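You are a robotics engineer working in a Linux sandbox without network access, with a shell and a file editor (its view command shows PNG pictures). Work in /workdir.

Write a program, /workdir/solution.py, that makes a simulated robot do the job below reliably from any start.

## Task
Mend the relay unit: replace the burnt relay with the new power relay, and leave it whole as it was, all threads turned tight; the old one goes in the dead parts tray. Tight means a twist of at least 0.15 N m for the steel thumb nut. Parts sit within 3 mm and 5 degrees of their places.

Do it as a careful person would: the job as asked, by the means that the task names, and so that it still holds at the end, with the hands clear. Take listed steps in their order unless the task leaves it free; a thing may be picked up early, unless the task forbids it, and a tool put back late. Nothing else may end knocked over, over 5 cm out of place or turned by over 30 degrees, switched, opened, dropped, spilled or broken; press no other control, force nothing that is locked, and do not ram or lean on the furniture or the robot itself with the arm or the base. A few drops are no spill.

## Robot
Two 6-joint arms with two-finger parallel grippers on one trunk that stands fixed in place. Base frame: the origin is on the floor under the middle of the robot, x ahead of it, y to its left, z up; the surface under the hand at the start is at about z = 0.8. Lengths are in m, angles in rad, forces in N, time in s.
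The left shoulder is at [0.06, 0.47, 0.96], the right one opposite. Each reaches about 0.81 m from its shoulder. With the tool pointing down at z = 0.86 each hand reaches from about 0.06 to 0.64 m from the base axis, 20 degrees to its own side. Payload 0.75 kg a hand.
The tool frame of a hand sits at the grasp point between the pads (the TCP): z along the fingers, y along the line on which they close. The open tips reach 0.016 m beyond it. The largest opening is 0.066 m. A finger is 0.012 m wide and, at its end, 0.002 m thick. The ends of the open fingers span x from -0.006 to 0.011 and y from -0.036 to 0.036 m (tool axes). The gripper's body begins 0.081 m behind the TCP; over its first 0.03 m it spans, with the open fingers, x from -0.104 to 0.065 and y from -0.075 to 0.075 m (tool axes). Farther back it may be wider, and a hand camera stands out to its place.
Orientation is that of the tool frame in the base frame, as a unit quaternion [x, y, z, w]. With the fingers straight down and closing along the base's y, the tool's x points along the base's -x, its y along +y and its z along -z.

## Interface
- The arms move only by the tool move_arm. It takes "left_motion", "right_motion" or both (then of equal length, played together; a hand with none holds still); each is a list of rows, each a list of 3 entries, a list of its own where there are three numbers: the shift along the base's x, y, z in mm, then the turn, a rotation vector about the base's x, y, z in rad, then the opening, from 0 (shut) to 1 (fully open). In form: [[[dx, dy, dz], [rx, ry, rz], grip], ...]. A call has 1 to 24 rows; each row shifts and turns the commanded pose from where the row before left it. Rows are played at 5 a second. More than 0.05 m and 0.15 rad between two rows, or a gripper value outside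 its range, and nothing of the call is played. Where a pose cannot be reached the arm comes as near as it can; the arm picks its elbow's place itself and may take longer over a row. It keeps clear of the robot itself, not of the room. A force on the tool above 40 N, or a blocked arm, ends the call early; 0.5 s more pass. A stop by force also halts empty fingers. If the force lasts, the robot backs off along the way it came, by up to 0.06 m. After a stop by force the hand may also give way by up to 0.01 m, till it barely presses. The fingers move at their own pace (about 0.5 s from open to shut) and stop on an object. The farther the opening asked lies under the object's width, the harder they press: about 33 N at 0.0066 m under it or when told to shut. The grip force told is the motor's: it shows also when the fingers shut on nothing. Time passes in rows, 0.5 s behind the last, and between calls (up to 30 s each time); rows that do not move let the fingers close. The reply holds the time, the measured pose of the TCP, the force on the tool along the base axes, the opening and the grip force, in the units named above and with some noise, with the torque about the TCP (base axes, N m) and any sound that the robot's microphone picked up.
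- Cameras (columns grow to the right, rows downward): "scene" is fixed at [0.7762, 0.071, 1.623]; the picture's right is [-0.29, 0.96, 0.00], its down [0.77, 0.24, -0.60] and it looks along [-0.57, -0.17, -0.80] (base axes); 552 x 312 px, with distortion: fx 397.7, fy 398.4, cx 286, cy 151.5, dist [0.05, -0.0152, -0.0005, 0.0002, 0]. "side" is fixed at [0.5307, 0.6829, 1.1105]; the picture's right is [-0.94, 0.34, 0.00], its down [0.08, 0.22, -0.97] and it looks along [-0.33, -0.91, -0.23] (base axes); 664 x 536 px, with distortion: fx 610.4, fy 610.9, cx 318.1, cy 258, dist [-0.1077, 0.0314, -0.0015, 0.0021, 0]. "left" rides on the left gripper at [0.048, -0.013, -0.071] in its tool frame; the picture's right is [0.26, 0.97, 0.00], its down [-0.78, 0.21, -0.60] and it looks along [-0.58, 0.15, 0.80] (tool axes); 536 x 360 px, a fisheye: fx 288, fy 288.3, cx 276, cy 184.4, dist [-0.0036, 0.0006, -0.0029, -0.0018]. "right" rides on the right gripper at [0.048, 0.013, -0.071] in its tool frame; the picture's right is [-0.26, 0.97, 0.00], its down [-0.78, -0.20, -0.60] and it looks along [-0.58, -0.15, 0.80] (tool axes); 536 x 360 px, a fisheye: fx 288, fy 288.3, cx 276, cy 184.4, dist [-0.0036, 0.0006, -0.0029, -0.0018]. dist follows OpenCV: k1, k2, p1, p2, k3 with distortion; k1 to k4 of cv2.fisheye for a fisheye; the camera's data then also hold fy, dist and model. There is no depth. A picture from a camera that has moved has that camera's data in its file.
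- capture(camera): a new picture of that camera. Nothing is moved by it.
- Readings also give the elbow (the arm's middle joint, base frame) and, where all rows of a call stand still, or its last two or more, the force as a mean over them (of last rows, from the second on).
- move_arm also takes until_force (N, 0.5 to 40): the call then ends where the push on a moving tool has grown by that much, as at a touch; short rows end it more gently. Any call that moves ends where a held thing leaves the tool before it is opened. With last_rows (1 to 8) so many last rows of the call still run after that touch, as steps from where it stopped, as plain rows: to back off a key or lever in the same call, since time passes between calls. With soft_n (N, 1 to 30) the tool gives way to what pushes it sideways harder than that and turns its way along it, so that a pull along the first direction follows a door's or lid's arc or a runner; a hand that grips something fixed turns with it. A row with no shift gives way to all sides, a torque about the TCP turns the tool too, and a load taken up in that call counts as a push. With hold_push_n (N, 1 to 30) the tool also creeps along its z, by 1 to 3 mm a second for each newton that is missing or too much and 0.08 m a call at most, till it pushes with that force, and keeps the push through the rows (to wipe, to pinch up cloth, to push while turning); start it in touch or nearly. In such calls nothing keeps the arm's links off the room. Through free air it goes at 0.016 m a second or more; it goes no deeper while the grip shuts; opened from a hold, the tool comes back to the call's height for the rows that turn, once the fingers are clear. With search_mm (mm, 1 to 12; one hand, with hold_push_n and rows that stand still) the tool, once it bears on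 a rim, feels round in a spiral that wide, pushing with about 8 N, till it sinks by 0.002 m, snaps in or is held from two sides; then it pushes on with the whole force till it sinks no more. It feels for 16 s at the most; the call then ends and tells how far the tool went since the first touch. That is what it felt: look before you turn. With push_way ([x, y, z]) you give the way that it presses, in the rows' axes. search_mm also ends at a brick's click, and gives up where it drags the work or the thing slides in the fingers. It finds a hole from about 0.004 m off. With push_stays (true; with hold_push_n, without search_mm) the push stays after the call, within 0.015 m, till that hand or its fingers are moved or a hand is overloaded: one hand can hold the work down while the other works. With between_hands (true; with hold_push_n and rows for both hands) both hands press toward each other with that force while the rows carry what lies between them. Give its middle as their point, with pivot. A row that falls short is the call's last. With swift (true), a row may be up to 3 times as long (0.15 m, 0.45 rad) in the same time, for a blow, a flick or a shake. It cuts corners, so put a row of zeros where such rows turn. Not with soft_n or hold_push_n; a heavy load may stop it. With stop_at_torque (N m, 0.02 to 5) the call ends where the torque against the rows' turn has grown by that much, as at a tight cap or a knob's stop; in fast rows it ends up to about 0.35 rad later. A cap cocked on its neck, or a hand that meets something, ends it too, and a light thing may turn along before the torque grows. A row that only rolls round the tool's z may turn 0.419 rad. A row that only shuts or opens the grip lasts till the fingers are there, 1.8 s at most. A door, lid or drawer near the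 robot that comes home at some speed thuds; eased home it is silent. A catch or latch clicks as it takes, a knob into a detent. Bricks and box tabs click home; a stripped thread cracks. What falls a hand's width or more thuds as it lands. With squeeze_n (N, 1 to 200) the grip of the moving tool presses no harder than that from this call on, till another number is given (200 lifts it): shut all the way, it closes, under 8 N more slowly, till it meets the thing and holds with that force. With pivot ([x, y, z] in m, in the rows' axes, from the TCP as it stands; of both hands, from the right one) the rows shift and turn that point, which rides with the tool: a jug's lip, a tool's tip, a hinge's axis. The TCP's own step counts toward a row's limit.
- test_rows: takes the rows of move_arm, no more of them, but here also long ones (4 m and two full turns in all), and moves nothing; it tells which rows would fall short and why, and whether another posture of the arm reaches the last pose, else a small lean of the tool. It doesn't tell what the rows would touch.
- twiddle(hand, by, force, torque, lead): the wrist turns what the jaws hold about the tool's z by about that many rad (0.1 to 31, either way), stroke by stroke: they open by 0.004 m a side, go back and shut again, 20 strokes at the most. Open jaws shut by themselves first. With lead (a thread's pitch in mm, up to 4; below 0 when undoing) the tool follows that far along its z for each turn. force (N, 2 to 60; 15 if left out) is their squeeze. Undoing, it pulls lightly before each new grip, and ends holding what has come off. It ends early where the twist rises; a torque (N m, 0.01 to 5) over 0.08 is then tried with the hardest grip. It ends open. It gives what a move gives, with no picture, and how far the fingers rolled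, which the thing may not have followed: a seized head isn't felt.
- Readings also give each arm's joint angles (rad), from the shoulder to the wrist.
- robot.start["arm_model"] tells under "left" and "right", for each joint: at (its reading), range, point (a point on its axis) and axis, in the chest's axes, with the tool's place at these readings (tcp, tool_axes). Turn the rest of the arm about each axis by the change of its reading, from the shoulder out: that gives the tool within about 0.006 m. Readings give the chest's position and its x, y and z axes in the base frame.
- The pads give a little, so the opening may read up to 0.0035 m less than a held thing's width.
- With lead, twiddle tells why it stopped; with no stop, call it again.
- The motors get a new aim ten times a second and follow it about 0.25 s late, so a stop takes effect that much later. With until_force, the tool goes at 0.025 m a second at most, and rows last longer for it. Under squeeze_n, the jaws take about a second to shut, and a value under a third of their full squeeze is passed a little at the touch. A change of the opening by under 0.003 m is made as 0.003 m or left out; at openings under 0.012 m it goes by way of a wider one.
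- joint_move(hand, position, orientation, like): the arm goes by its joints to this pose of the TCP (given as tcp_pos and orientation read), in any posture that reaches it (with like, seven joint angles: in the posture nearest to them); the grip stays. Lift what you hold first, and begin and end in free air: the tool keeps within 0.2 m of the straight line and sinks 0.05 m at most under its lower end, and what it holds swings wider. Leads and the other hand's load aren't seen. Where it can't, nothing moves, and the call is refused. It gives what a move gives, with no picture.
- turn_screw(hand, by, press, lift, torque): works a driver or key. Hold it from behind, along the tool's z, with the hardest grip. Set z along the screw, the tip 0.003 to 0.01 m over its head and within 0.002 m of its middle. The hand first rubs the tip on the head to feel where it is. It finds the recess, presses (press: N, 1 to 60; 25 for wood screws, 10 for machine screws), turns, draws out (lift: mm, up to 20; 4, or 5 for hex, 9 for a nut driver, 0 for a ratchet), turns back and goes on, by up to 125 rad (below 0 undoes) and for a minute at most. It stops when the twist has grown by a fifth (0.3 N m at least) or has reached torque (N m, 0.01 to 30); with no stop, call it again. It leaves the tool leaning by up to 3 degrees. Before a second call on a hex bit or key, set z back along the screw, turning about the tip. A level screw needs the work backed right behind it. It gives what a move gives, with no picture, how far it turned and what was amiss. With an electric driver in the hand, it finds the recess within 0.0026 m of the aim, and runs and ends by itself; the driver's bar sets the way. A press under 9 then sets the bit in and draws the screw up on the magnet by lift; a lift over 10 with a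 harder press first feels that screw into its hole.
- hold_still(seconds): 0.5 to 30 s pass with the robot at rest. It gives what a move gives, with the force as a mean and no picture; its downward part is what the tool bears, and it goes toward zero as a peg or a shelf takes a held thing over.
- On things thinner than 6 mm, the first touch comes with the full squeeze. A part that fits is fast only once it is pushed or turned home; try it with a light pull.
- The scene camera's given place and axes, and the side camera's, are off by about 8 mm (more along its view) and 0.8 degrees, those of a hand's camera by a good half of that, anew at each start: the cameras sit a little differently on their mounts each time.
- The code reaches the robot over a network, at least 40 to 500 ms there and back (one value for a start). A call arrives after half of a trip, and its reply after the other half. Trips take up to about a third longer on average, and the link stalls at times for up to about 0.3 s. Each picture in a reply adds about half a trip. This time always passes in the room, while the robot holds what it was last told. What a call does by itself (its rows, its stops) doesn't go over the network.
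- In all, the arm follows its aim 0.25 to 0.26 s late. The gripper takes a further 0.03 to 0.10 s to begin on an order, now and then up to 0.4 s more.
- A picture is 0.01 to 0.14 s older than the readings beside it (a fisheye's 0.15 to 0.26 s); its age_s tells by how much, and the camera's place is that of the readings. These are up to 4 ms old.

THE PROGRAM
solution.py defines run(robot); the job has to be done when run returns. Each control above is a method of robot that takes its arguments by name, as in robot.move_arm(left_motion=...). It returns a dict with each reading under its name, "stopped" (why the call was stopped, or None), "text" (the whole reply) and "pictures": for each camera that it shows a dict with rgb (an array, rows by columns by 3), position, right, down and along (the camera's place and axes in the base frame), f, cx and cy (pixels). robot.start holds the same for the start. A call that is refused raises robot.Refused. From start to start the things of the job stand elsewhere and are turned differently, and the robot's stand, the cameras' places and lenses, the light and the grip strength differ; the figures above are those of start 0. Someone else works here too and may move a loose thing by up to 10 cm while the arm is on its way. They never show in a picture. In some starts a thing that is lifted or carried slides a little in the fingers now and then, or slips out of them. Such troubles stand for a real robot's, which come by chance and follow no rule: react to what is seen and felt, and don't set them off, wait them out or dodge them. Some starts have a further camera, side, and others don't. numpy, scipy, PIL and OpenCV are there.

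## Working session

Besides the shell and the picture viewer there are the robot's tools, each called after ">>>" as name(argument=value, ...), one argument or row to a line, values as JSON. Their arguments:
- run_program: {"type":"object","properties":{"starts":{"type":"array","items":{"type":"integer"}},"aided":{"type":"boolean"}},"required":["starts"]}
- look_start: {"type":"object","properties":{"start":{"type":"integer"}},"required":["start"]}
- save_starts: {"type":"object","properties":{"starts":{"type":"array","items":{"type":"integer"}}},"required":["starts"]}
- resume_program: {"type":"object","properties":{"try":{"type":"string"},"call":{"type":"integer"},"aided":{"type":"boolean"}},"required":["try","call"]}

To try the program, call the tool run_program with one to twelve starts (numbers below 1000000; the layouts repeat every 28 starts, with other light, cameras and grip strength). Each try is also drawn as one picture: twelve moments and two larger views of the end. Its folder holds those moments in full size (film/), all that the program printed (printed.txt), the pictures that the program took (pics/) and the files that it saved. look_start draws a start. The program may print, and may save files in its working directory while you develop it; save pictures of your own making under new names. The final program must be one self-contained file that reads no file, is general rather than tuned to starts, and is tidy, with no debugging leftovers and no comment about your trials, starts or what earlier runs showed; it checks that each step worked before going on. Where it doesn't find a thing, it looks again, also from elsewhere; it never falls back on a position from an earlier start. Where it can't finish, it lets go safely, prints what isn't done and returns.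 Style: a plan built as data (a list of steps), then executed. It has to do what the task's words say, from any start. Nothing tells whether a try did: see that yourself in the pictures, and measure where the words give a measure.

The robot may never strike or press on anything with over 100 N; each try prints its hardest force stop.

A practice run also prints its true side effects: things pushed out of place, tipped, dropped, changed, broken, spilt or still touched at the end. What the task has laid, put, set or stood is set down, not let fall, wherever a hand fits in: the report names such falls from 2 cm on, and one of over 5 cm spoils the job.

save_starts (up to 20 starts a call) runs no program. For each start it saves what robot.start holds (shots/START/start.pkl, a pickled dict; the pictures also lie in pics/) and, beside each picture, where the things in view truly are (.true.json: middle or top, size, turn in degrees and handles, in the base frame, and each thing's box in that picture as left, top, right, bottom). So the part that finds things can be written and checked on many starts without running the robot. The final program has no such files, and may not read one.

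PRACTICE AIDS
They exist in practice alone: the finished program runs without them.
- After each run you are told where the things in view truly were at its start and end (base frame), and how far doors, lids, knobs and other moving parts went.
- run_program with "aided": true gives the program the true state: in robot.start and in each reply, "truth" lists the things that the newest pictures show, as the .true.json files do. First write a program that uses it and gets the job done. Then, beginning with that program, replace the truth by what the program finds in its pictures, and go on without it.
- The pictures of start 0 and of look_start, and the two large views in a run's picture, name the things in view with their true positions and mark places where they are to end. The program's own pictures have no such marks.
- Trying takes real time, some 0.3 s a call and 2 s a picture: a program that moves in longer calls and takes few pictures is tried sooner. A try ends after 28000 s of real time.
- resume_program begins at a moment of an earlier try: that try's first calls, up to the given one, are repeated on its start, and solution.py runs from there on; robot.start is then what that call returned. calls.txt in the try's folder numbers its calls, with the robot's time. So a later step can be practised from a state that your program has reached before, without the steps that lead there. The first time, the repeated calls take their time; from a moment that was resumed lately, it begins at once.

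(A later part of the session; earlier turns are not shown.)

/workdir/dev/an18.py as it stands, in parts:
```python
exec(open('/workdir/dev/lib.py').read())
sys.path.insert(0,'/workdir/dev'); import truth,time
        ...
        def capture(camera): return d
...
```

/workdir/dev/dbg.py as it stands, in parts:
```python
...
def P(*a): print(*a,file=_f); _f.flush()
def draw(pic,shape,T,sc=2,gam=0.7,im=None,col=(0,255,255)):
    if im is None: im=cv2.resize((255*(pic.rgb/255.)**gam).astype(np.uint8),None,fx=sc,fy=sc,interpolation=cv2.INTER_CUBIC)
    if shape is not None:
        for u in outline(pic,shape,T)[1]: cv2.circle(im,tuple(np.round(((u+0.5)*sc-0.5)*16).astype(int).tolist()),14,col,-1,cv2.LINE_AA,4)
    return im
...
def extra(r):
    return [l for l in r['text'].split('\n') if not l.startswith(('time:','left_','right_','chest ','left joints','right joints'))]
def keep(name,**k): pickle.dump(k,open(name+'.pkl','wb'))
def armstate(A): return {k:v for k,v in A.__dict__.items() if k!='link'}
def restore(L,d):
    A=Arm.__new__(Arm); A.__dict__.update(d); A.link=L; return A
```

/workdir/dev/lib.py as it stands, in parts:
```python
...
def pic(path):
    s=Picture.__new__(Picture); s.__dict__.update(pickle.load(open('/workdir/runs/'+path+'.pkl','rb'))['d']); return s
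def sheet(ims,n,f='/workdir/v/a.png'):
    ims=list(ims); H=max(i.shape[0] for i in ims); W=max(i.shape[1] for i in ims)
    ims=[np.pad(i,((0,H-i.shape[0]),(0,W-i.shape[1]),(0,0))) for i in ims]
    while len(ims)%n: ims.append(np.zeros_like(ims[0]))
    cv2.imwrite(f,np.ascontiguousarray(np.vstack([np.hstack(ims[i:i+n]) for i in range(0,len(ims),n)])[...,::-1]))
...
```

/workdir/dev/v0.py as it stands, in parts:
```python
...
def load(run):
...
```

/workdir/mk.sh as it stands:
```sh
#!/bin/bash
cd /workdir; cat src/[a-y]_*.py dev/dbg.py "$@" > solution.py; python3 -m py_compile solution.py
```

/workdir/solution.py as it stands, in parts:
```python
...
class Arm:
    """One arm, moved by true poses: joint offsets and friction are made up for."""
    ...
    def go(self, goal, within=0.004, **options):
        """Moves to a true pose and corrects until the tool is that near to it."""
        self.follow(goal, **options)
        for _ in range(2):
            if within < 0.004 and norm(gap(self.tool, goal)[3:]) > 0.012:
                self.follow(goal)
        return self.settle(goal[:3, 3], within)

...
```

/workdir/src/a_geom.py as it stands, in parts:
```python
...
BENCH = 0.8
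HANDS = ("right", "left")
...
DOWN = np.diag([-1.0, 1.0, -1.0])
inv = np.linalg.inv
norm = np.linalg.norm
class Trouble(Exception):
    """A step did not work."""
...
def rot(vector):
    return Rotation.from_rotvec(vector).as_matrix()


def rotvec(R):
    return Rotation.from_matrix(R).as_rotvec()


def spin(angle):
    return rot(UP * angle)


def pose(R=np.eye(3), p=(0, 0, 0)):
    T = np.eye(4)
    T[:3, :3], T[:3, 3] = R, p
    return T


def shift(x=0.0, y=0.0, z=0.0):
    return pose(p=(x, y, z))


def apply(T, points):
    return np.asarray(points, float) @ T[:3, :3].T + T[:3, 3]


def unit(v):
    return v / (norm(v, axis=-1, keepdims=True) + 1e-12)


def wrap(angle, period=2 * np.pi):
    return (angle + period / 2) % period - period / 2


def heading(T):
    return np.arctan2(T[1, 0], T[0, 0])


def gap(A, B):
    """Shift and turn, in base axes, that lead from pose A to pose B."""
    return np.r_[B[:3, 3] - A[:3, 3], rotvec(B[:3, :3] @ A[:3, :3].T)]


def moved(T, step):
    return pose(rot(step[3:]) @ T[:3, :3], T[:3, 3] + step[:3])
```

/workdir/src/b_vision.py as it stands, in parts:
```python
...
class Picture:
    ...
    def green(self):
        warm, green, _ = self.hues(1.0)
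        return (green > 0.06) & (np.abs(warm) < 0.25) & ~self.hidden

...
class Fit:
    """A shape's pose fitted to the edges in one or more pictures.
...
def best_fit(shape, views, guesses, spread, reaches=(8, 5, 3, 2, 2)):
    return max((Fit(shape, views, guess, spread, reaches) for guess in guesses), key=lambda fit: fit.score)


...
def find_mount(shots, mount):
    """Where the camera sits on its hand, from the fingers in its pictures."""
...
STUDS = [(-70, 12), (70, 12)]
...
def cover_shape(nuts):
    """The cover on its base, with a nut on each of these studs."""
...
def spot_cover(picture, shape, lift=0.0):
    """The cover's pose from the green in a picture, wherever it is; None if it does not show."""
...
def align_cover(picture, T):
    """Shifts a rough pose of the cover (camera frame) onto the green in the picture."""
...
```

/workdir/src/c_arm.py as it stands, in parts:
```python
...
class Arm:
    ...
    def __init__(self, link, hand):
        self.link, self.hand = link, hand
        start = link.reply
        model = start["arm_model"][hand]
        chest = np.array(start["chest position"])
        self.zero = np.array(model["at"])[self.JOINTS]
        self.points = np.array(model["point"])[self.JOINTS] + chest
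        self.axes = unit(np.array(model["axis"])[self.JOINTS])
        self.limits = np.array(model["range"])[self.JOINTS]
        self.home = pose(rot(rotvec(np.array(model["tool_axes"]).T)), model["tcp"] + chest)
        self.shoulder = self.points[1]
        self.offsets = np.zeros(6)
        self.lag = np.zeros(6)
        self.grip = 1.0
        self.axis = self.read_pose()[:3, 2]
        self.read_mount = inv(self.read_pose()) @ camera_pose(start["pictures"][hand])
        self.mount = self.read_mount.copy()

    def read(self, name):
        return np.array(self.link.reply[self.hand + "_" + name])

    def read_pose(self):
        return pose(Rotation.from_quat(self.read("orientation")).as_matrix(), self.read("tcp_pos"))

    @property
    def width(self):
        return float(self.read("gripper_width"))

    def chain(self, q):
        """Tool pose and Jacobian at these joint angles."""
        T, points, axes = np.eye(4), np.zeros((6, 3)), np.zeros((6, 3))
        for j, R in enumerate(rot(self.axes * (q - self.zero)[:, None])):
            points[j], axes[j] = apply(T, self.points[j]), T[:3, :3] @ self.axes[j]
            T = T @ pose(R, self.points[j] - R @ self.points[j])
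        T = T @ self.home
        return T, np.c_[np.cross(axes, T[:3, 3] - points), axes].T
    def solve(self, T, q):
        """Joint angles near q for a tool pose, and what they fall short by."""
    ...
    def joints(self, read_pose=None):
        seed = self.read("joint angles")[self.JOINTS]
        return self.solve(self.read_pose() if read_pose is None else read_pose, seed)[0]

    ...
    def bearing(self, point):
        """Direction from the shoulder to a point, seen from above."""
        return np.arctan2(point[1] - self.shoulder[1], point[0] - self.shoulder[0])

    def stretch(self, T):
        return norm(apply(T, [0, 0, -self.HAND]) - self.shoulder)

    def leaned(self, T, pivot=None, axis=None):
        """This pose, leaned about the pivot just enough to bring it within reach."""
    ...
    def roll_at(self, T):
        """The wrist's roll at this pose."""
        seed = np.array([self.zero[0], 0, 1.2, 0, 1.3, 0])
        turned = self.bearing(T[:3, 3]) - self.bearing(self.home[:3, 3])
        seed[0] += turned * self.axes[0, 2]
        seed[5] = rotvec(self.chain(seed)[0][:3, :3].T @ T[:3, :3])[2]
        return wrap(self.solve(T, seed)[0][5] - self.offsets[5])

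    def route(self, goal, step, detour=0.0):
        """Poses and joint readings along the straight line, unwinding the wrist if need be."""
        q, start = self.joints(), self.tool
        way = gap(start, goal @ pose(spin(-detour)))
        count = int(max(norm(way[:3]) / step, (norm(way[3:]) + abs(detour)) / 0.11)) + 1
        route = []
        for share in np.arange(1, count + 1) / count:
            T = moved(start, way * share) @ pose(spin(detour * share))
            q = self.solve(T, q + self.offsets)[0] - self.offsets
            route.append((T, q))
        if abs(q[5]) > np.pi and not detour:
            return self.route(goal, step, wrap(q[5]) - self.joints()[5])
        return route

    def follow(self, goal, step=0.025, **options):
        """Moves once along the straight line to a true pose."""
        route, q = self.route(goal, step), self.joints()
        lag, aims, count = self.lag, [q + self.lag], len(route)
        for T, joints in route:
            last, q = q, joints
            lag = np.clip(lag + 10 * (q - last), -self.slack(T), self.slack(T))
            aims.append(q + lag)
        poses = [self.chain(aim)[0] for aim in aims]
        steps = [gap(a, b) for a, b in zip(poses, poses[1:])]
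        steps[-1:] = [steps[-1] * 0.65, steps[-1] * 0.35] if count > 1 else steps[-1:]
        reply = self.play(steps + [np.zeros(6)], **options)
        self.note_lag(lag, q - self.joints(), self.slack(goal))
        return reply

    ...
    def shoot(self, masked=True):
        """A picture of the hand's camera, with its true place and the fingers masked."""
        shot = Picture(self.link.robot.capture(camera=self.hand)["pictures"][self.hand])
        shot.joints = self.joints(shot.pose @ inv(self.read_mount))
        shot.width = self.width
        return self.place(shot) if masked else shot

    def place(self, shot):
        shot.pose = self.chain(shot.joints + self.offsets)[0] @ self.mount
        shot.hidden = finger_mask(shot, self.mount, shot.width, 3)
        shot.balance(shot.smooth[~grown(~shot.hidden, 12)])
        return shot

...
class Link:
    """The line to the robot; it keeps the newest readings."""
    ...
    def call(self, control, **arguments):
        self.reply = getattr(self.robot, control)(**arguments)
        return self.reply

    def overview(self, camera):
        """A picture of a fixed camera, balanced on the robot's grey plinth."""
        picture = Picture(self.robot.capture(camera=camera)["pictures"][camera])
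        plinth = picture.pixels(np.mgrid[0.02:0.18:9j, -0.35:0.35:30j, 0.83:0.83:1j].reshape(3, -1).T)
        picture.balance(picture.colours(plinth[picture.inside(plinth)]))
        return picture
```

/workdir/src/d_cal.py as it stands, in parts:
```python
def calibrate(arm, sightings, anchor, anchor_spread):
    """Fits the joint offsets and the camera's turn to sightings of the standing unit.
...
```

```bash
cd /workdir; cat > dev/e20.py <<'E'
VIEWS = [(0.06, 0.19, 0, 0), (0.05, 0.16, 1.2, 0), (0.05, 0.17, -1.2, 0), (0.09, 0.2, 0.3, 0.3), (0.02, 0.18, -0.5, -0.25), (0.03, 0.155, 0, 0)]
def rest(A):
    side=np.sign(A.shoulder[1]); p=A.shoulder+[0.27,0.08*side,0.1]
    A.follow(pose(spin(A.bearing(p))@DOWN,p),step=0.04)
def store(s,tag,r=None):
    d=dict(s.__dict__); d.pop('smooth'); keep(tag,d=d)
def survey(A,U):
    A.grip=0.6; shots=[]; top=apply(U,[0,0,0.085])
    for back,z,roll,lean in VIEWS:
        R=spin(A.bearing(top)+roll); G=A.leaned(pose(R@rot([0,lean,0])@DOWN,U[:3,3]+R@[-back,0,z]),top)
        G[2,3]=max(G[2,3],0.955); G=A.leaned(G)
        A.follow(G,step=0.04); A.link.call('hold_still',seconds=0.5); shots.append(A.shoot(False)); P('view',gap(G,A.tool)*1000,np.degrees(np.arccos(-G[2,2])),A.link.reply['stopped'],extra(A.link.reply))
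    A.mount,score=find_mount(shots,A.mount); P('mount',gap(A.read_mount,A.mount)*1000,score)
    shape=cover_shape(STUDS); S=[]
    for i,s in enumerate(shots):
        A.place(s); f=Fit(shape,[(s,np.eye(4))],align_cover(s,inv(s.pose)@U),[0.02]*3+[0.2]*3,(10,6,4,2.5,2)); P(i,'%.2f'%f.score,f.count)
        store(s,A.hand+'cal%d'%i)
        if f.score>0.6: S.append((s.joints,f.pose))
    U,res=calibrate(A,S,U,[0.001,0.001,0.02] if A.hand=='right' else [0.0003,0.0003,0.01]); P('cal',np.degrees(A.offsets),gap(A.read_mount,A.mount)*1000,res)
    return U
def run(robot):
    L=Link(robot); A=Arm(L,'right'); B=Arm(L,'left'); TT={}
    def snap(A,tag):
        L.call('hold_still',seconds=0.5); s=A.shoot(); store(s,tag)
    rest(A); rest(B); s=L.overview('scene'); store(s,'scene'); f=spot_cover(s,cover_shape(STUDS)); U=pose(spin(heading(f.pose)),np.r_[f.pose[:2,3],BENCH]); P('scene',f.score,U[:2,3])
    r=robot.capture(camera='scene'); TT=r['truth']+robot.start['truth']; g=lambda n:[t for t in TT if t['name']==n and 'centre' in t]
    U=survey(A,U); u=g('relay unit')[0]; P('U',(U[:3,3]-u['centre'])*1000,np.degrees(heading(U))-u['yaw'])
    A.grip=1.0
    for k,y in enumerate((-0.3,-0.55)):
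        A.follow(pose(DOWN,[0.3,y,1.07]),step=0.04); snap(A,'zone%d'%k)
    r=robot.capture(camera='right'); TT=r['truth']+TT; n=np.array(g('power relay')[0]['centre'])
    for k,(roll,z) in enumerate(((0,0.97),(1.3,0.94),(-1.3,0.94))):
        R=spin(A.bearing(n)+roll); A.go(pose(R@DOWN,np.r_[n[:2],z]+R@[-0.04,0,0])); snap(A,'relay%d'%k)
    r=robot.capture(camera='right'); T2=r['truth']
    rest(A); U2=survey(B,U); P('U2',gap(U,U2)*1000); B.grip=1.0
    for k,y in enumerate((0.2,0.45)):
        B.follow(pose(DOWN,[0.3,y,1.07]),step=0.04); snap(B,'left%d'%k)
    keep('state',A=armstate(A),B=armstate(B),U=U,T=TT,T2=T2); P('time',L.reply['time'])
E
python3 - <<'E'
p='/workdir/dev/lib.py'; s=open(p).read()
s=s.replace("['d']); return s","['d'])\n    s.smooth=cv2.GaussianBlur(s.rgb.astype(np.float32),(0,0),0.6); s.__dict__.setdefault('grey',np.zeros(3)); return s")
open(p,'w').write(s)
E
./mk.sh dev/e20.py
```

```text
(no output)
```

>>> run_program(
  starts=[0,21,4,22],
  aided=true,
)

```text
start 0: the program ran to its end; ended at 114 s after 65 calls; force stops 0; side effects: none; picture: runs/028_start0/film.png
truly, at the start (base frame, m): relay unit middle [0.378, -0.079, 0.849], turned -116.0 degrees; unit cover middle [0.378, -0.079, 0.864], turned -116.0 degrees; power relay middle [0.435, -0.355, 0.817], turned 99.0 degrees; steel thumb nut middle [0.42, -0.021, 0.892], turned -116.0 degrees; steel thumb nut middle [0.358, -0.147, 0.892], turned -116.0 degrees; dead parts tray top [0.424, 0.144, 0.804], turned -100.0 degrees; dead parts tray middle [0.424, 0.144, 0.812], turned -100.0 degrees; relay holder middle [0.46, -0.3, 0.814], turned -90.0 degrees; 20-pin memory chip marked 006 middle [0.604, -0.1, 0.805], turned -102.0 degrees; 20-pin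 memory chip marked 005 middle [0.614, -0.101, 0.805], turned -112.0 degrees; edge connector adapter middle [0.6, -0.049, 0.804], turned -95.0 degrees; tin signal modulator middle [0.628, -0.193, 0.813], turned -98.0 degrees; 16-pin memory chip middle [0.628, -0.104, 0.805], turned -98.0 degrees; red wire middle [0.631, -0.217, 0.803]; orange wire middle [0.639, -0.216, 0.805]; blue wire middle [0.64, -0.231, 0.804]
truly, at the end (base frame, m): relay unit middle [0.378, -0.079, 0.849], turned -116.0 degrees; unit cover middle [0.378, -0.079, 0.864], turned -116.0 degrees; power relay middle [0.435, -0.355, 0.817], turned 99.0 degrees; steel thumb nut middle [0.42, -0.021, 0.892], turned -116.0 degrees; steel thumb nut middle [0.358, -0.147, 0.892], turned -116.0 degrees; dead parts tray top [0.424, 0.144, 0.804], turned -100.0 degrees; cell contact slider middle [0.6, -0.459, 0.839], slid to 0.0 (shut 0.0, open 0.007); cell tester load key middle [0.618, -0.509, 0.828], slid to -0.0 (shut 0.0, open 0.002); relay holder middle [0.46, -0.3, 0.814], turned -90.0 degrees; aa battery middle [0.61, -0.577, 0.807], turned 0.0 degrees; aa battery middle [0.61, -0.605, 0.807], turned 0.0 degrees; spare memory chip middle [0.574, 0.532, 0.806], turned -90.0 degrees; aa battery middle [0.61, -0.633, 0.807], turned 0.0 degrees; cell tester middle [0.63, -0.485, 0.821], turned -90.0 degrees; chip tester test key middle [0.618, 0.412, 0.84], slid to -0.0 (shut 0.0, open 0.002); chip tester power switch middle [0.617, 0.344, 0.845], slid to 0.0 (shut 0.0, open 0.012)
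truly, parts that move: cell contact slider slides from 0 (shut) to 7 (open) mm: 0 at the start, 0 to 0 on the way, 0 at the end; cell tester load key slides from 0 (shut) to 2 (open) mm: -0 at the start, -0 to -0 on the way, -0 at the end; chip tester power switch slides from 0 (shut) to 12 (open) mm: 0 at the start, 0 to 0 on the way, 0 at the end; test socket lid turns from 0 (shut) to 105 (open) degrees: -0 at the start, -0 to -0 on the way, -0 at the end; chip tester test key slides from 0 (shut) to 2 (open) mm: -0 at the start, -0 to -0 on the way, -0 at the end

start 21: the program ran to its end; ended at 103 s after 66 calls; force stops 0; side effects: none; picture: runs/028_start21/film.png
truly, at the start (base frame, m): relay unit middle [0.438, -0.073, 0.849], turned -102.0 degrees; unit cover middle [0.438, -0.073, 0.864], turned -102.0 degrees; power relay middle [0.46, -0.309, 0.815], turned 18.0 degrees; steel thumb nut middle [0.464, -0.007, 0.892], turned -102.0 degrees; steel thumb nut middle [0.435, -0.144, 0.892], turned -102.0 degrees; dead parts tray top [0.45, 0.164, 0.804], turned -69.0 degrees; relay holder middle [0.408, -0.26, 0.814], turned -75.0 degrees; dead parts tray middle [0.45, 0.164, 0.812], turned -69.0 degrees; jumper board middle [0.617, 0.067, 0.811], turned -73.0 degrees; edge connector adapter middle [0.6, 0.002, 0.804], turned -95.0 degrees; tin signal modulator middle [0.628, -0.143, 0.813], turned -98.0 degrees; red wire middle [0.631, -0.167, 0.803]; cell contact slider middle [0.6, -0.409, 0.839], slid to 0.0 (shut 0.0, open 0.007); blue wire middle [0.64, -0.181, 0.804]; orange wire middle [0.639, -0.166, 0.805]; 20-pin memory chip marked 006 middle [0.604, -0.049, 0.805], turned -102.0 degrees
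truly, at the end (base frame, m): relay unit middle [0.438, -0.073, 0.849], turned -102.0 degrees; unit cover middle [0.438, -0.073, 0.864], turned -102.0 degrees; power relay middle [0.46, -0.309, 0.815], turned 18.0 degrees; steel thumb nut middle [0.464, -0.007, 0.892], turned -102.0 degrees; steel thumb nut middle [0.435, -0.144, 0.892], turned -102.0 degrees; dead parts tray top [0.45, 0.164, 0.804], turned -69.0 degrees; cell contact slider middle [0.6, -0.409, 0.839], slid to 0.0 (shut 0.0, open 0.007); aa battery middle [0.61, -0.555, 0.807], turned 0.0 degrees; aa battery middle [0.61, -0.527, 0.807], turned 0.0 degrees; cell tester load key middle [0.618, -0.459, 0.828], slid to -0.0 (shut 0.0, open 0.002); aa battery middle [0.61, -0.583, 0.807], turned 0.0 degrees; relay holder middle [0.408, -0.26, 0.814], turned -75.0 degrees; chip tester test key middle [0.618, 0.462, 0.84], slid to -0.0 (shut 0.0, open 0.002); cell tester middle [0.63, -0.435, 0.821], turned -90.0 degrees; chip tester power switch middle [0.617, 0.394, 0.845], slid to 0.0 (shut 0.0, open 0.012); spare memory chip middle [0.574, 0.582, 0.806], turned -90.0 degrees
truly, parts that move: cell contact slider slides from 0 (shut) to 7 (open) mm: 0 at the start, 0 to 0 on the way, 0 at the end; cell tester load key slides from 0 (shut) to 2 (open) mm: -0 at the start, -0 to -0 on the way, -0 at the end; chip tester test key slides from 0 (shut) to 2 (open) mm: -0 at the start, -0 to -0 on the way, -0 at the end; chip tester power switch slides from 0 (shut) to 12 (open) mm: 0 at the start, 0 to 0 on the way, 0 at the end; test socket lid turns from 0 (shut) to 105 (open) degrees: -0 at the start, -0 to -0 on the way, -0 at the end

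start 4: the program ran to its end; ended at 100 s after 67 calls; force stops 0; side effects: none; picture: runs/028_start4/film.png
truly, at the start (base frame, m): relay unit middle [0.49, -0.139, 0.849], turned -70.0 degrees; unit cover middle [0.49, -0.139, 0.864], turned -70.0 degrees; power relay middle [0.461, -0.309, 0.822], turned 107.0 degrees; steel thumb nut middle [0.478, -0.069, 0.892], turned -70.0 degrees; steel thumb nut middle [0.525, -0.201, 0.892], turned -70.0 degrees; dead parts tray top [0.524, 0.102, 0.804], turned -115.0 degrees; relay holder middle [0.476, -0.334, 0.814], turned -73.0 degrees; dead parts tray middle [0.524, 0.102, 0.812], turned -115.0 degrees; jumper board middle [0.667, -0.033, 0.811], turned -73.0 degrees; edge connector adapter middle [0.65, -0.099, 0.804], turned -95.0 degrees; 20-pin memory chip marked 006 middle [0.654, -0.15, 0.805], turned -102.0 degrees; tin signal modulator middle [0.678, -0.243, 0.813], turned -98.0 degrees; 20-pin memory chip marked 005 middle [0.664, -0.151, 0.805], turned -112.0 degrees; red wire middle [0.681, -0.267, 0.803]; orange wire middle [0.689, -0.266, 0.805]; 16-pin memory chip middle [0.678, -0.154, 0.805], turned -98.0 degrees
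truly, at the end (base frame, m): relay unit middle [0.49, -0.139, 0.849], turned -70.0 degrees; unit cover middle [0.49, -0.139, 0.864], turned -70.0 degrees; power relay middle [0.461, -0.309, 0.822], turned 107.0 degrees; steel thumb nut middle [0.478, -0.069, 0.892], turned -70.0 degrees; steel thumb nut middle [0.525, -0.201, 0.892], turned -70.0 degrees; dead parts tray top [0.524, 0.102, 0.804], turned -115.0 degrees; relay holder middle [0.476, -0.334, 0.814], turned -73.0 degrees; cell contact slider middle [0.65, -0.509, 0.839], slid to 0.0 (shut 0.0, open 0.007); cell tester load key middle [0.668, -0.559, 0.828], slid to -0.0 (shut 0.0, open 0.002); aa battery middle [0.66, -0.627, 0.807], turned 0.0 degrees; cell tester middle [0.68, -0.535, 0.821], turned -90.0 degrees; aa battery middle [0.66, -0.655, 0.807], turned 0.0 degrees; aa battery middle [0.66, -0.683, 0.807], turned 0.0 degrees
truly, parts that move: cell contact slider slides from 0 (shut) to 7 (open) mm: 0 at the start, 0 to 0 on the way, 0 at the end; cell tester load key slides from 0 (shut) to 2 (open) mm: -0 at the start, -0 to -0 on the way, -0 at the end; chip tester power switch slides from 0 (shut) to 12 (open) mm: 0 at the start, 0 to 0 on the way, 0 at the end

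start 22: the program ran to its end; ended at 111 s after 65 calls; force stops 0; side effects: none; picture: runs/028_start22/film.png
truly, at the start (base frame, m): relay unit middle [0.447, -0.069, 0.849], turned -76.0 degrees; unit cover middle [0.447, -0.069, 0.864], turned -76.0 degrees; power relay middle [0.485, -0.31, 0.822], turned 98.0 degrees; steel thumb nut middle [0.442, 0.002, 0.892], turned -76.0 degrees; steel thumb nut middle [0.475, -0.134, 0.892], turned -76.0 degrees; dead parts tray top [0.46, 0.137, 0.804], turned -79.0 degrees; dead parts tray middle [0.46, 0.137, 0.812], turned -79.0 degrees; relay holder middle [0.504, -0.344, 0.814], turned -123.0 degrees; 20-pin memory chip marked 006 middle [0.654, -0.1, 0.805], turned -102.0 degrees; tin signal modulator middle [0.678, -0.193, 0.813], turned -98.0 degrees; 20-pin memory chip marked 005 middle [0.664, -0.101, 0.805], turned -112.0 degrees; red wire middle [0.681, -0.217, 0.803]; edge connector adapter middle [0.65, -0.049, 0.804], turned -95.0 degrees; orange wire middle [0.689, -0.216, 0.805]; 16-pin memory chip middle [0.678, -0.104, 0.805], turned -98.0 degrees; blue wire middle [0.69, -0.231, 0.804]
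truly, at the end (base frame, m): relay unit middle [0.447, -0.069, 0.849], turned -76.0 degrees; unit cover middle [0.447, -0.069, 0.864], turned -76.0 degrees; power relay middle [0.485, -0.31, 0.822], turned 98.0 degrees; steel thumb nut middle [0.442, 0.002, 0.892], turned -76.0 degrees; steel thumb nut middle [0.475, -0.134, 0.892], turned -76.0 degrees; dead parts tray top [0.46, 0.137, 0.804], turned -79.0 degrees; relay holder middle [0.504, -0.344, 0.814], turned -123.0 degrees; cell tester load key middle [0.668, -0.509, 0.828], slid to -0.0 (shut 0.0, open 0.002); aa battery middle [0.66, -0.577, 0.807], turned 0.0 degrees; aa battery middle [0.66, -0.605, 0.807], turned 0.0 degrees; aa battery middle [0.66, -0.633, 0.807], turned 0.0 degrees; spare memory chip middle [0.624, 0.532, 0.806], turned -90.0 degrees; chip tester test key middle [0.668, 0.412, 0.84], slid to -0.0 (shut 0.0, open 0.002); cell tester middle [0.68, -0.485, 0.821], turned -90.0 degrees; dead parts tray middle [0.46, 0.137, 0.812], turned -79.0 degrees; chip tester power switch middle [0.667, 0.344, 0.845], slid to 0.0 (shut 0.0, open 0.012)
truly, parts that move: chip tester power switch slides from 0 (shut) to 12 (open) mm: 0 at the start, 0 to 0 on the way, 0 at the end; chip tester test key slides from 0 (shut) to 2 (open) mm: -0 at the start, -0 to -0 on the way, -0 at the end; cell contact slider slides from 0 (shut) to 7 (open) mm: 0 at the start, 0 to 0 on the way, 0 at the end; cell tester load key slides from 0 (shut) to 2 (open) mm: -0 at the start, -0 to -0 on the way, -0 at the end
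solution.py:740: RuntimeWarning: invalid value encountered in arccos
  A.follow(G,step=0.04); A.link.call('hold_still',seconds=0.5); shots.append(A.shoot(False)); P('view',gap(G,A.tool)*1000,np.degrees(np.arccos(-G[2,2])),A.link.reply['stopped'],extra(A.link.reply))
```

```bash
cd /workdir; for d in runs/028* runs/029* runs/03[01]*; do echo $d; cat $d/log.txt; done
```

```text
runs/028_start0
scene 0.9492753623188406 [ 0.38 -0.08]
view [-1.2  -3.43 -5.7  -9.68  6.51 -2.57] 0.0 None []
view [-1.41  1.12 -1.6   3.09 44.62 -0.68] 8.537736462515939e-07 None []
view [  2.2    0.36  -0.6  -60.55  13.94   6.35] 0.0 None []
view [  0.8    2.06   1.8   -3.45  41.58 -14.75] 17.188733853924724 None []
view [  0.1   -2.08  -1.   -19.66  -6.74  -1.78] 14.323944878270593 None []
view [-0.6  -0.68 -0.2   4.93 17.77 -7.04] 0.0 None []
mount [-1.81 -0.62 -0.8  -2.55  7.74 -0.52] 0.9273504273504274
0 0.95 338
1 0.84 267
2 0.90 291
3 0.95 341
4 0.89 259
5 0.89 245
cal [-0.18  0.27 -0.13 -1.05 -0.53 -3.81] [-1.76 -0.8  -0.84 -6.91  7.02 -1.12] [0.67 0.48 0.89 1.82 0.9  0.72]
U [  5.56  -2.59 -49.  ] -0.20829315780832758
view [ -2.1    1.53 -10.33  17.46   5.82  -0.49] 4.870141258612023 None []
view [  1.54  -3.31 -15.32  44.62 -19.     7.03] 12.032113697747311 None []
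view [-25.66 -14.16  11.37 -67.19 178.   746.26] 12.318592595312742 None []
view [-2.37  0.62 -9.57 35.82  3.22 -6.48] 8.054135132563994 None []
view [  0.78  -2.14  -3.65 -13.73  29.39  -8.03] 17.920677493257728 None []
view [-1.13  0.62 -0.1   6.34 -9.7  -5.42] 9.453803619658508 None []
mount [ 3.96  0.67  1.09 -1.23  1.08 -3.6 ] 0.9017094017094017
0 0.92 285
1 0.81 275
2 0.90 313
3 0.90 216
4 0.93 279
5 0.90 302
cal [-0.56  1.37 -2.11 -0.29  1.54  1.33] [ 1.67  0.71  0.51  1.52 11.58 -3.68] [1.22 3.31 0.92 1.53 0.83 1.05]
U2 [-0.32  0.35  0.    0.    0.   15.52]
time 113.3
runs/028_start21
scene 0.9617486338797814 [ 0.43 -0.09]
view [-2.36 -3.05 -5.6  -8.93  0.59 -6.4 ] 0.0 None []
view [ 0.24  2.4  -2.8   3.81 42.77  3.41] 0.0 None []
view [  3.47  -0.78   0.4  -57.97  15.99  -1.86] 0.0 None []
view [-0.45  2.52  0.9  -5.36 44.45 -8.88] 17.188733853924724 None []
view [  1.65  -2.86  -0.2  -20.7  -10.57  -6.28] 14.323944878270593 None []
view [-1.67 -0.16 -1.1   7.5  18.34 -1.93] 0.0 None []
mount [ 1.64  1.68  4.04 -0.69 -4.34  2.76] 0.8931623931623932
0 0.55 197
1 0.91 344
2 0.90 331
3 0.97 299
4 0.90 274
5 0.59 184
cal [-0.77 -0.96  1.42  0.63  1.38  0.29] [  2.11   1.71   4.48   0.52 -12.22   2.88] [0.7  1.47 0.56 1.09]
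U [ -5.24  -6.69 -49.  ] -0.5735871871224703
view [ -0.51   0.73 -12.8   19.47   9.33   1.01] 9.167324722093099 None []
view [  1.97   0.84  -1.9   34.35 -23.59  11.25] 17.188733853924703 None []
view [-17.03 -11.47   7.75 -72.03 158.87 462.91] 16.90225495635926 None []
view [-0.41 -0.   -8.77 29.07 -0.81 -3.96] 5.9022558955143625 None []
view [-0.91 -0.28 -1.43  2.49 23.89 -0.35] 22.202621368484337 None []
view [  1.11   1.56   1.3    6.44 -14.04  -6.59] 14.896902673401405 None []
mount [  1.15  -2.17 -10.11   4.25  -2.23  -3.98] 0.9188034188034188
0 0.84 306
1 0.88 282
2 0.93 243
3 0.86 245
4 0.87 239
5 0.87 315
cal [ 0.3  -0.45  0.61  1.94 -1.64 -5.38] [  1.26  -2.57 -10.02   2.77  -4.53 -12.61] [0.85 0.6  2.16 1.85 1.2  0.66]
U2 [ 0.01 -0.02  0.    0.    0.    4.22]
time 102.7
runs/028_start22
scene 0.9157509157509157 [ 0.44 -0.06]
view [ 2.13 -3.03 -6.   -5.01  6.55 -5.03] 8.537736462515939e-07 None []
view [-2.01  2.43 -3.6   2.9  38.35  3.02] nan None []
view [  3.04   1.54  -1.6  -56.2   14.98   0.46] 0.0 None []
view [-0.07  0.91 -4.6  -8.97 39.51 -9.21] 17.188733853924724 None []
view [ -2.83  -2.14  -0.9  -27.18  -4.06  -0.62] 14.323944878270593 None []
view [ 0.7  -0.3   0.7   8.87 14.73 -5.03] 8.537736462515939e-07 None []
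mount [ 1.56  0.32 -2.98 -1.64 -2.95  6.02] 0.9572649572649573
0 0.96 321
1 0.88 246
2 0.89 318
3 0.91 260
4 0.91 276
5 0.81 282
cal [ 0.95  0.4  -0.61 -0.55  0.95 -0.69] [ 1.38  0.44 -2.78  0.26 -7.98  5.93] [0.72 1.1  1.16 0.76 0.55 0.21]
U [ -6.9    6.15 -49.  ] 0.7349323807228956
view [ -1.95  -1.36 -10.44  19.1    7.68   1.  ] 7.44845133670068 None []
view [  0.12   1.31  -4.7   31.32 -15.7    3.67] 15.1833815709668 None []
view [-4.23 -0.5   1.61 17.66 60.79 37.62] 15.183381570966823 None []
view [ 0.63 -2.97 -7.92 36.95  6.44 -8.96] 6.653883081636822 None []
view [-3.42  1.81 -5.48  1.59 30.34 -2.54] 20.31355793901183 None []
view [  1.01  -0.11   3.6    8.32 -16.78  -4.6 ] 12.605071492878134 None []
mount [ 2.09  1.36 -5.63 -1.39  0.56 -5.88] 0.9230769230769231
0 0.85 321
1 0.92 290
2 0.93 312
3 0.84 267
4 0.91 232
5 0.83 268
cal [ 0.17 -0.64  1.28 -1.4   1.5  -1.49] [ 2.81  1.31 -5.3  -1.45 -4.36 -5.59] [1.02 1.07 4.93 2.74 0.88 1.35]
U2 [ 0.45 -1.21  0.    0.    0.   -8.48]
time 110.5
runs/028_start4
scene 0.9597806215722121 [ 0.48 -0.16]
view [-1.28 -3.48 -6.3  -8.22  5.7   0.03] 0.0 None []
view [-1.12  2.83 -2.3  13.84 34.71  0.85] 0.0 None []
view [  1.31  -1.18   0.4  -49.71  22.59   1.64] 0.0 None []
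view [  1.54   2.47   0.7    2.08  40.66 -10.63] 17.188733853924724 None []
view [  0.03  -2.95  -1.5  -17.82  -2.45   2.  ] 14.323944878270618 None []
view [-1.73  1.68  1.3  10.13 13.9  -4.39] 0.0 None []
mount [-1.    0.53  4.45 -1.16 -0.04  3.66] 0.8910256410256411
0 0.52 161
1 0.91 352
2 0.86 282
3 0.82 257
4 0.38 121
5 0.49 158
cal [ 0.22 -1.59  2.89 -3.56 -1.62 -3.37] [-0.58  0.42  4.44 -1.95  1.1   3.11] [0.67 3.86 0.73]
U [ -0.03 -14.   -49.  ] -0.9395486185727293
view [ -2.83   2.73 -17.5   16.99  19.07  -5.07] 25.496621883321655 None []
view [  2.64  -1.21  -2.2   41.46 -15.35  20.82] 37.52873558106892 None []
view [ -17.3   -12.73    2.   -183.15  318.88  460.87] 36.09634109324186 None []
view [-2.87  2.44 -4.7  32.35 -0.7   4.11] 17.318955155507943 None []
view [  0.44  -2.69  -5.88  -1.19  26.72 -11.81] 39.14006483308477 None []
view [  0.92  -0.37   0.1    9.48 -20.63   2.32] 35.80986219567647 None []
mount [-2.61  1.28 -3.67 -0.94  3.27 -3.55] 0.905982905982906
0 0.80 270
1 0.92 300
2 0.91 211
3 0.78 265
4 0.87 213
5 0.60 190
cal [ 0.95  1.02 -1.85 -1.35  0.2  -2.37] [-3.63  1.35 -3.67  0.11  5.97 -3.21] [0.94 2.69 1.74 1.67 2.58]
U2 [-2.94  8.23  0.    0.    0.    3.2 ]
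time 99.4
runs/029*
runs/03[01]*cat: 'runs/029*/log.txt': No such file or directory
cat: 'runs/03[01]*/log.txt': No such file or directory
```

```bash
cd /workdir; python3 - <<'E'
p='src/c_arm.py'; s=open(p).read()
a=s.index('    def route('); b=s.index('    def follow(')
s=s[:a]+'''    def route(self, goal, step, detour=0.0):
        """Poses and joint readings along the straight line, unwinding the wrist if need be."""
        q, start = self.joints(), self.tool
        way, swing = goal[:3, 3] - start[:3, 3], swing_to(start[:3, 2], goal[:3, 2])
        roll = rotvec((rot(swing) @ start[:3, :3]).T @ goal[:3, :3])[2] + detour
        count = int(max(norm(way) / step, np.hypot(norm(swing), roll) / 0.125)) + 1
        route = []
        for share in np.arange(1, count + 1) / count:
            T = moved(start, np.r_[way, swing] * share) @ pose(spin(roll * share))
            q = self.solve(T, q + self.offsets)[0] - self.offsets
            route.append((T, q))
        if abs(q[5]) > np.pi and not detour:
            return self.route(goal, step, wrap(q[5]) - q[5])
        return route

'''+s[b:]
open(p,'w').write(s)
p='src/a_geom.py'; s=open(p).read()
s=s.replace('''def wrap(''','''def swing_to(a, b):
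    """The least turn that takes direction a to direction b."""
    axis = np.cross(a, b)
    return unit(axis) * np.arctan2(norm(axis), np.dot(a, b))


def wrap(''')
open(p,'w').write(s)
E
cat > dev/an21.py <<'E'
exec(open('/workdir/dev/lib.py').read())
ims=[]; shape=cover_shape(STUDS)
for run,i in (('028_start21',0),('028_start21',5),('028_start4',0),('028_start4',4)):
    s=pic(f'{run}/rightcal{i}'); d=pickle.load(open(f'runs/{run}/state.pkl','rb')); U=d['U']
    G=align_cover(s,inv(s.pose)@U); f=Fit(shape,[(s,np.eye(4))],G,[0.02]*3+[0.2]*3,(10,6,4,2.5,2)); print(f.score)
    im=draw(s,shape,G,1,col=(255,0,0)); im=draw(s,shape,f.pose,1,im=im); ims+=[im,np.dstack([s.green()*255,s.green()*255,s.hidden*255]).astype(np.uint8)]
sheet(ims,4)
E
python3 dev/an21.py
```

```text
0.8338278931750742
0.9566929133858267
0.8798701298701299
0.8333333333333334
```

View /workdir/v/a.png

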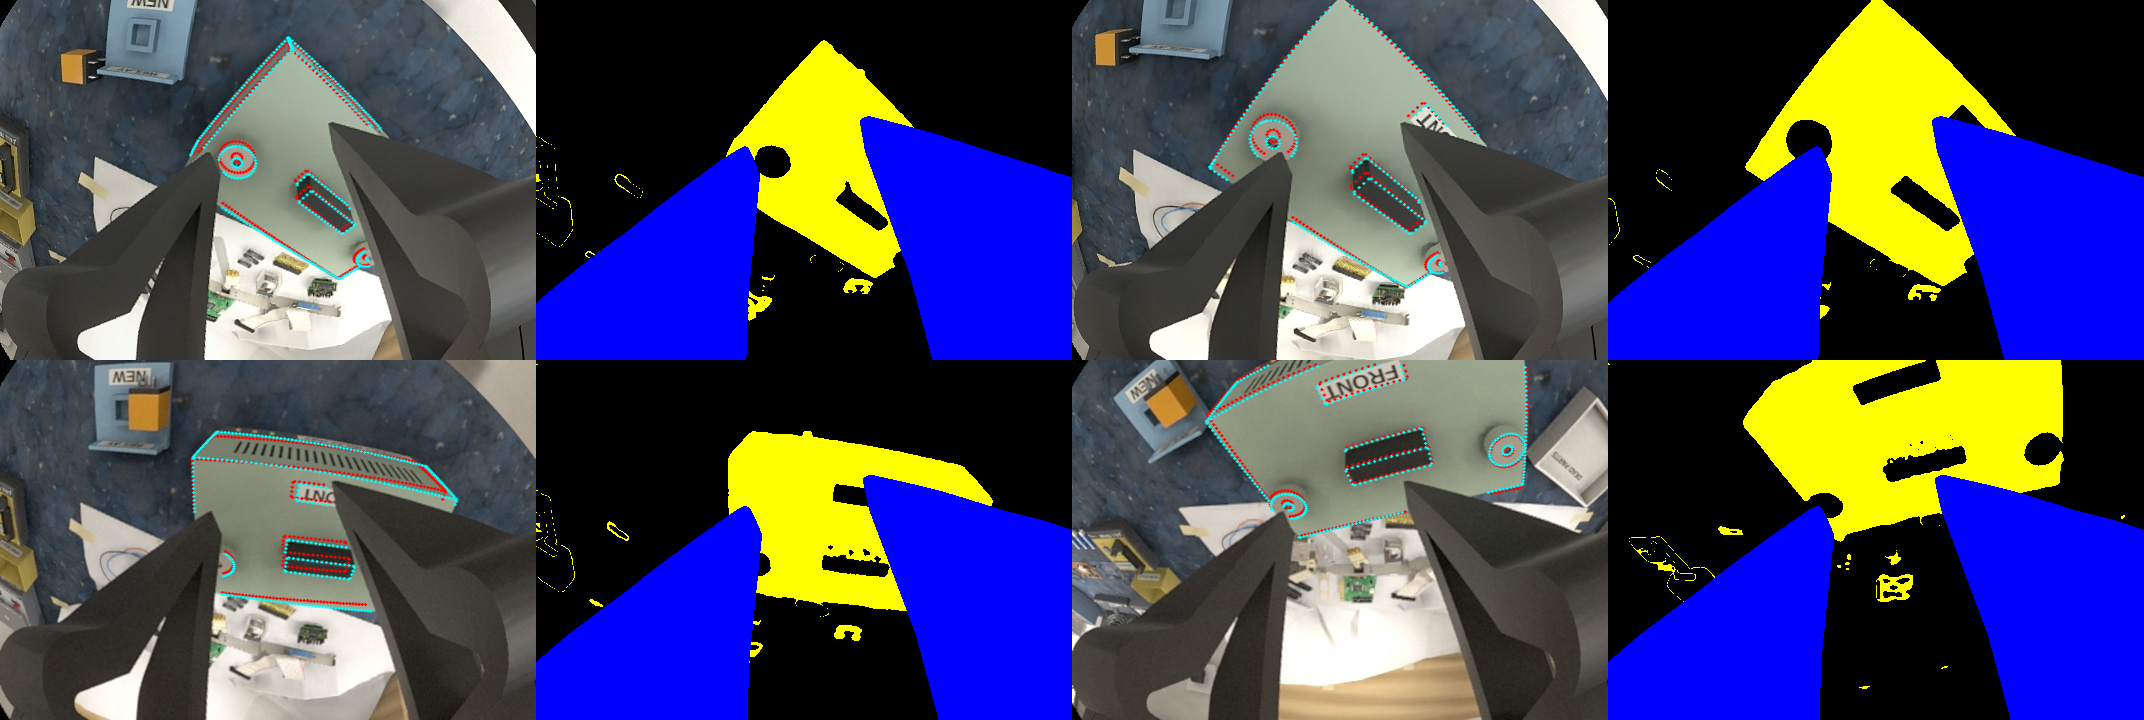

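```bash
cd /workdir; cat > src/d_cal.py <<'E'


def calibrate(arm, mount, sightings, anchor, anchor_spread):
    """Fits the joint offsets and the camera's turn to sightings of the standing unit.

    A sighting is (joint readings, the unit's pose in the camera's frame).
    Returns the unit's pose and how far off each sighting is, in standard errors.
    """
    tips, top = shift(0.004, 0, 0.008), shift(z=0.07)
    spread = [0.04, 0.015, 0.015, 0.06, 0.03, 0.05] + [0.0003] * 3 + [0.005] * 3 + anchor_spread

    def unpack(x):
        return (x[:6], tips @ moved(np.eye(4), x[6:12]) @ inv(tips) @ mount,
                anchor @ pose(spin(x[14]), [x[12], x[13], 0]))

    def misses(x):
        offsets, new_mount, place = unpack(x)
        rows = [gap(place @ top, arm.chain(q + offsets)[0] @ new_mount @ seen @ top)
                / ([0.0007] * 3 + [0.004] * 3) for q, seen in sightings]
        return np.r_[np.ravel(rows), x / spread]

    x = np.r_[arm.offsets, np.zeros(9)]
    result = least_squares(misses, x, loss="soft_l1", x_scale=0.01, max_nfev=25)
    arm.offsets, arm.mount, place = unpack(result.x)
    return place, np.abs(result.fun[:-15]).reshape(-1, 6).max(1)


def learn_arm(arm, shots, shape, anchor, anchor_spread):
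    """Calibrates an arm on its pictures of the closed unit; returns the unit's pose."""
    mount, score = find_mount(shots, arm.read_mount)
    if score < 0.6:
        raise Trouble(f"the {arm.hand} camera does not show the fingers clearly")
    arm.mount, place = mount, anchor
    for rough in (True, False):
        sightings = []
        for shot in map(arm.place, shots):
            guesses = [inv(shot.pose) @ place]
            for _ in range(2 if rough else 1):
                guesses.append(align_cover(shot, guesses[-1]))
            fit = best_fit(shape, [(shot, np.eye(4))], guesses, [0.02] * 3 + [0.2] * 3, (10, 6, 4, 2.5, 2))
            if fit.score > 0.65:
                sightings.append((shot.joints, fit.pose))
        if len(sightings) < (2 if rough else 4):
            raise Trouble(f"the {arm.hand} camera does not show the unit where it was")
        place, errors = calibrate(arm, mount, sightings, anchor, anchor_spread)
    while errors.max() > 4:
        if len(sightings) == 4:
            raise Trouble(f"the {arm.hand} camera's views of the unit disagree")
        del sightings[errors.argmax()]
        place, errors = calibrate(arm, mount, sightings, anchor, anchor_spread)
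    arm.errors = errors
    return place
E
cat > dev/an22.py <<'E'
exec(open('/workdir/dev/lib.py').read())
import time
shape=cover_shape(STUDS)
for run in sys.argv[1:]:
    d=pickle.load(open(f'runs/{run}/state.pkl','rb')); u=[t for t in d['T'] if t['name']=='relay unit'][0]
    U0=pose(spin(np.radians(u['yaw'])),u['centre'][:2]+[.8]); U=U0@pose(spin(0.02),[0.015,-0.015,0])
    for h,k in zip(HANDS,'AB'):
        A=restore(None,d[k]); A.offsets=np.zeros(6); shots=[pic(f'{run}/{h}cal{i}') for i in range(6)]; t=time.time()
        for s in shots: s.hidden[:]=False
        U=learn_arm(A,shots,shape,U,[0.012,0.012,0.02] if h=='right' else [0.0003,0.0003,0.01])
        print(run,h,np.degrees(A.offsets),A.errors,gap(U0,U)[[0,1,5]]*1000,'%.0fs'%(time.time()-t))
E
python3 dev/an22.py 028_start0 028_start21 028_start22 028_start4
```

```text
028_start0 right [ 1.29  0.2   0.   -1.   -0.49 -3.77] [0.48 3.49 0.77 2.09 0.9  0.54] [-5.1   5.15 22.06] 2s
028_start0 left [-0.23 -0.51  1.25 -0.04  1.47  1.14] [0.69 3.23 3.64 1.55 2.57 0.61] [-4.78  4.79  3.23] 2s
028_start21 right [ 0.56 -0.1   0.03  0.62  1.78  0.22] [1.49 0.63 0.98 0.88 0.36 0.19] [-11.43   5.05  13.24] 2s
028_start21 left [ 0.02 -3.83  6.66  1.96 -2.84 -6.15] [1.42 1.8  2.75 3.32 1.38] [-11.25   4.83 -21.99] 2s
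028_start22 right [ 0.65  0.07 -0.06 -0.56  0.81 -0.73] [0.57 0.82 1.21 0.53 0.53 0.17] [-5.96  2.84  8.71] 2s
028_start22 left [ 0.25 -0.05  0.2  -1.43  1.79 -1.53] [1.16 0.27 3.97 2.18 0.52 1.07] [-5.82  2.62  2.36] 2s
028_start4 right [ 1.32  0.18 -0.07 -3.69 -0.6  -3.31] [0.61 0.74 2.48 0.59 0.61 0.25] [ 1.21 -1.17  0.91] 2s
028_start4 left [ 0.48  0.81 -1.56 -1.34  0.38 -2.38] [0.9  1.36 1.37 1.33 2.26 0.61] [ 1.02 -0.81 -4.73] 2s
```

```bash
cd /workdir; sed -e 's/U=U0@pose(spin(0.02),\[0.015,-0.015,0\])/U=U0/; s/\[0.012,0.012,0.02\] if h==.right. else \[0.0003,0.0003,0.01\]/[0.0004,0.0004,0.006]/' dev/an22.py > dev/an23.py; python3 dev/an23.py 028_start0 028_start21 028_start22 028_start4
```

```text
028_start0 right [ 0.46  0.08  0.19 -0.98 -0.51 -3.55] [0.4  3.14 0.73 2.01 1.12 0.52] [0.05 0.02 3.49] 2s
028_start0 left [-0.33  0.76 -1.05 -0.18  1.71  1.17] [0.79 1.63 1.17 0.98 0.62 0.4 ] [-0.03  0.14  4.91] 2s
028_start21 right [-0.68  0.65 -1.21  0.61  2.17 -0.01] [1.49 1.52 0.84 0.92 0.34 0.26] [-0.17 -0.13 -4.47] 2s
028_start21 left [-0.46 -1.27  2.1   2.08 -2.1  -5.29] [1.39 0.93 1.22 2.63 1.68 0.51] [-0.1  -0.28 -0.28] 2s
028_start22 right [ 0.    0.4  -0.62 -0.57  0.94 -0.82] [0.78 1.17 1.12 0.66 0.67 0.19] [-0.16 -0.14 -1.27] 2s
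028_start22 left [-0.02  1.51 -2.69 -1.47  2.67 -1.85] [1.86 1.41 2.3  0.95 1.51 0.8 ] [-0.3   0.03  1.26] 2s
028_start4 right [ 1.49  0.15 -0.03 -3.67 -0.59 -3.18] [0.54 0.7  2.54 0.69 0.7  0.22] [0.03 0.   1.43] 2s
028_start4 left [ 0.5   0.49 -1.04 -1.33  0.39 -2.31] [0.6  0.67 0.74 1.49 1.61 0.78] [-0.13  0.31 -3.87] 2s
```

```bash
cd /workdir; python3 - <<'E'
p='src/c_arm.py'; s=open(p).read()
s=s.replace('''        self.offsets = np.zeros(6)
''','''        self.offsets, self.bias = np.zeros(6), np.eye(4)
''')
s=s.replace('''    @property
    def tool(self):
        return self.chain(self.joints() + self.offsets)[0]
''','''    def tool_at(self, q):
        """The tool's true pose at these joint readings."""
        return self.bias @ self.chain(q + self.offsets)[0]

    def readings_at(self, T, q):
        """The joint readings, near q, at which the tool truly has this pose."""
        return self.solve(inv(self.bias) @ T, q + self.offsets)[0] - self.offsets

    @property
    def tool(self):
        return self.tool_at(self.joints())
''')
s=s.replace("return wrap(self.solve(T, seed)[0][5] - self.offsets[5])","return wrap(self.readings_at(T, seed)[5])")
s=s.replace("q = self.solve(T, q + self.offsets)[0] - self.offsets","q = self.readings_at(T, q)")
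s=s.replace("shot.pose = self.chain(shot.joints + self.offsets)[0] @ self.mount","shot.pose = self.tool_at(shot.joints) @ self.mount")
s=s.replace("return norm(apply(T, [0, 0, -self.HAND]) - self.shoulder)","return norm(apply(inv(self.bias) @ T, [0, 0, -self.HAND]) - self.shoulder)")
open(p,'w').write(s)
p='src/d_cal.py'; s=open(p).read()
s=s.replace("spread = [0.04, 0.015, 0.015, 0.06, 0.03, 0.05] + [0.0003] * 3 + [0.005] * 3 + anchor_spread","spread = [0.01, 0.006, 0.006, 0.05, 0.03, 0.05] + [0.0003] * 3 + [0.005] * 3 + [0.03, 0.03, 0.03]")
s=s.replace(", anchor_spread","").replace("arm.mount, place = mount, anchor","arm.mount, arm.bias, place = mount, np.eye(4), anchor")
open(p,'w').write(s)
p='dev/an22.py'; s=open(p).read()
s=s.replace(",[0.012,0.012,0.02] if h=='right' else [0.0003,0.0003,0.01]","")
open(p,'w').write(s)
p='dev/e20.py'; s=open(p).read()
a=s.index("    A.mount,score=find_mount"); b=s.index("def run(")
s=s[:a]+'''    U=learn_arm(A,shots,cover_shape(STUDS),U); P('cal',np.degrees(A.offsets),gap(A.read_mount,A.mount)*1000,A.errors)
    for i,s in enumerate(shots): store(s,A.hand+'cal%d'%i)
    return U
'''+s[b:]
s=s.replace("; P('view',gap(G,A.tool)*1000,np.degrees(np.arccos(-G[2,2])),A.link.reply['stopped'],extra(A.link.reply))","\n        if norm(gap(G,A.tool))>0.1: P('view',gap(G,A.tool)*1000)")
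s=s.replace("B.grip=1.0\n","B.grip=1.0; B.bias=shift(*gap(U2,U)[:3])\n")
open(p,'w').write(s)
E
python3 dev/an22.py 028_start0 028_start21 028_start22 028_start4; ./mk.sh dev/e20.py
```

```text
028_start0 right [ 0.15  0.17  0.05 -1.01 -0.53 -3.82] [0.52 3.58 0.73 2.08 0.88 0.58] [ 2.69 -1.22  3.11] 2s
028_start0 left [-0.04  0.24 -0.06 -0.18  1.35  1.2 ] [0.74 1.24 1.79 1.06 0.73 0.43] [-3.61 -0.25  0.64] 2s
028_start21 right [ 0.08 -0.07 -0.03  0.62  1.8   0.22] [1.48 0.61 0.95 0.89 0.33 0.19] [-7.93  2.08  4.81] 2s
028_start21 left [-0.04 -0.18  0.07  1.99 -1.38 -5.01] [1.92 0.51 2.85 2.06 1.07 0.55] [-1.96 -5.18 -2.93] 2s
028_start22 right [ 0.09  0.05 -0.01 -0.56  0.79 -0.72] [0.58 0.81 1.21 0.51 0.52 0.18] [-2.06 -0.92 -1.25] 2s
028_start22 left [ 0.03  0.16 -0.13 -1.44  1.64 -1.74] [1.59 0.68 3.29 2.08 0.87 0.56] [-2.57  2.27  2.37] 2s
028_start4 right [ 0.16  0.13  0.01 -3.68 -0.63 -3.3 ] [0.62 0.74 2.5  0.65 0.63 0.24] [  7.58 -10.01 -19.31] 2s
028_start4 left [ 0.12 -0.02 -0.14 -1.24  0.2  -2.48] [0.53 0.52 0.54 1.78 1.1  1.03] [ 2.46  4.36 -0.56] 2s
```

```bash
cd /workdir; sed -i 's/B.bias=shift(\*gap(U2,U)\[:3\])/B.bias=U@inv(U2)/' dev/e20.py; ./mk.sh dev/e20.py
```

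```text
(no output)
```

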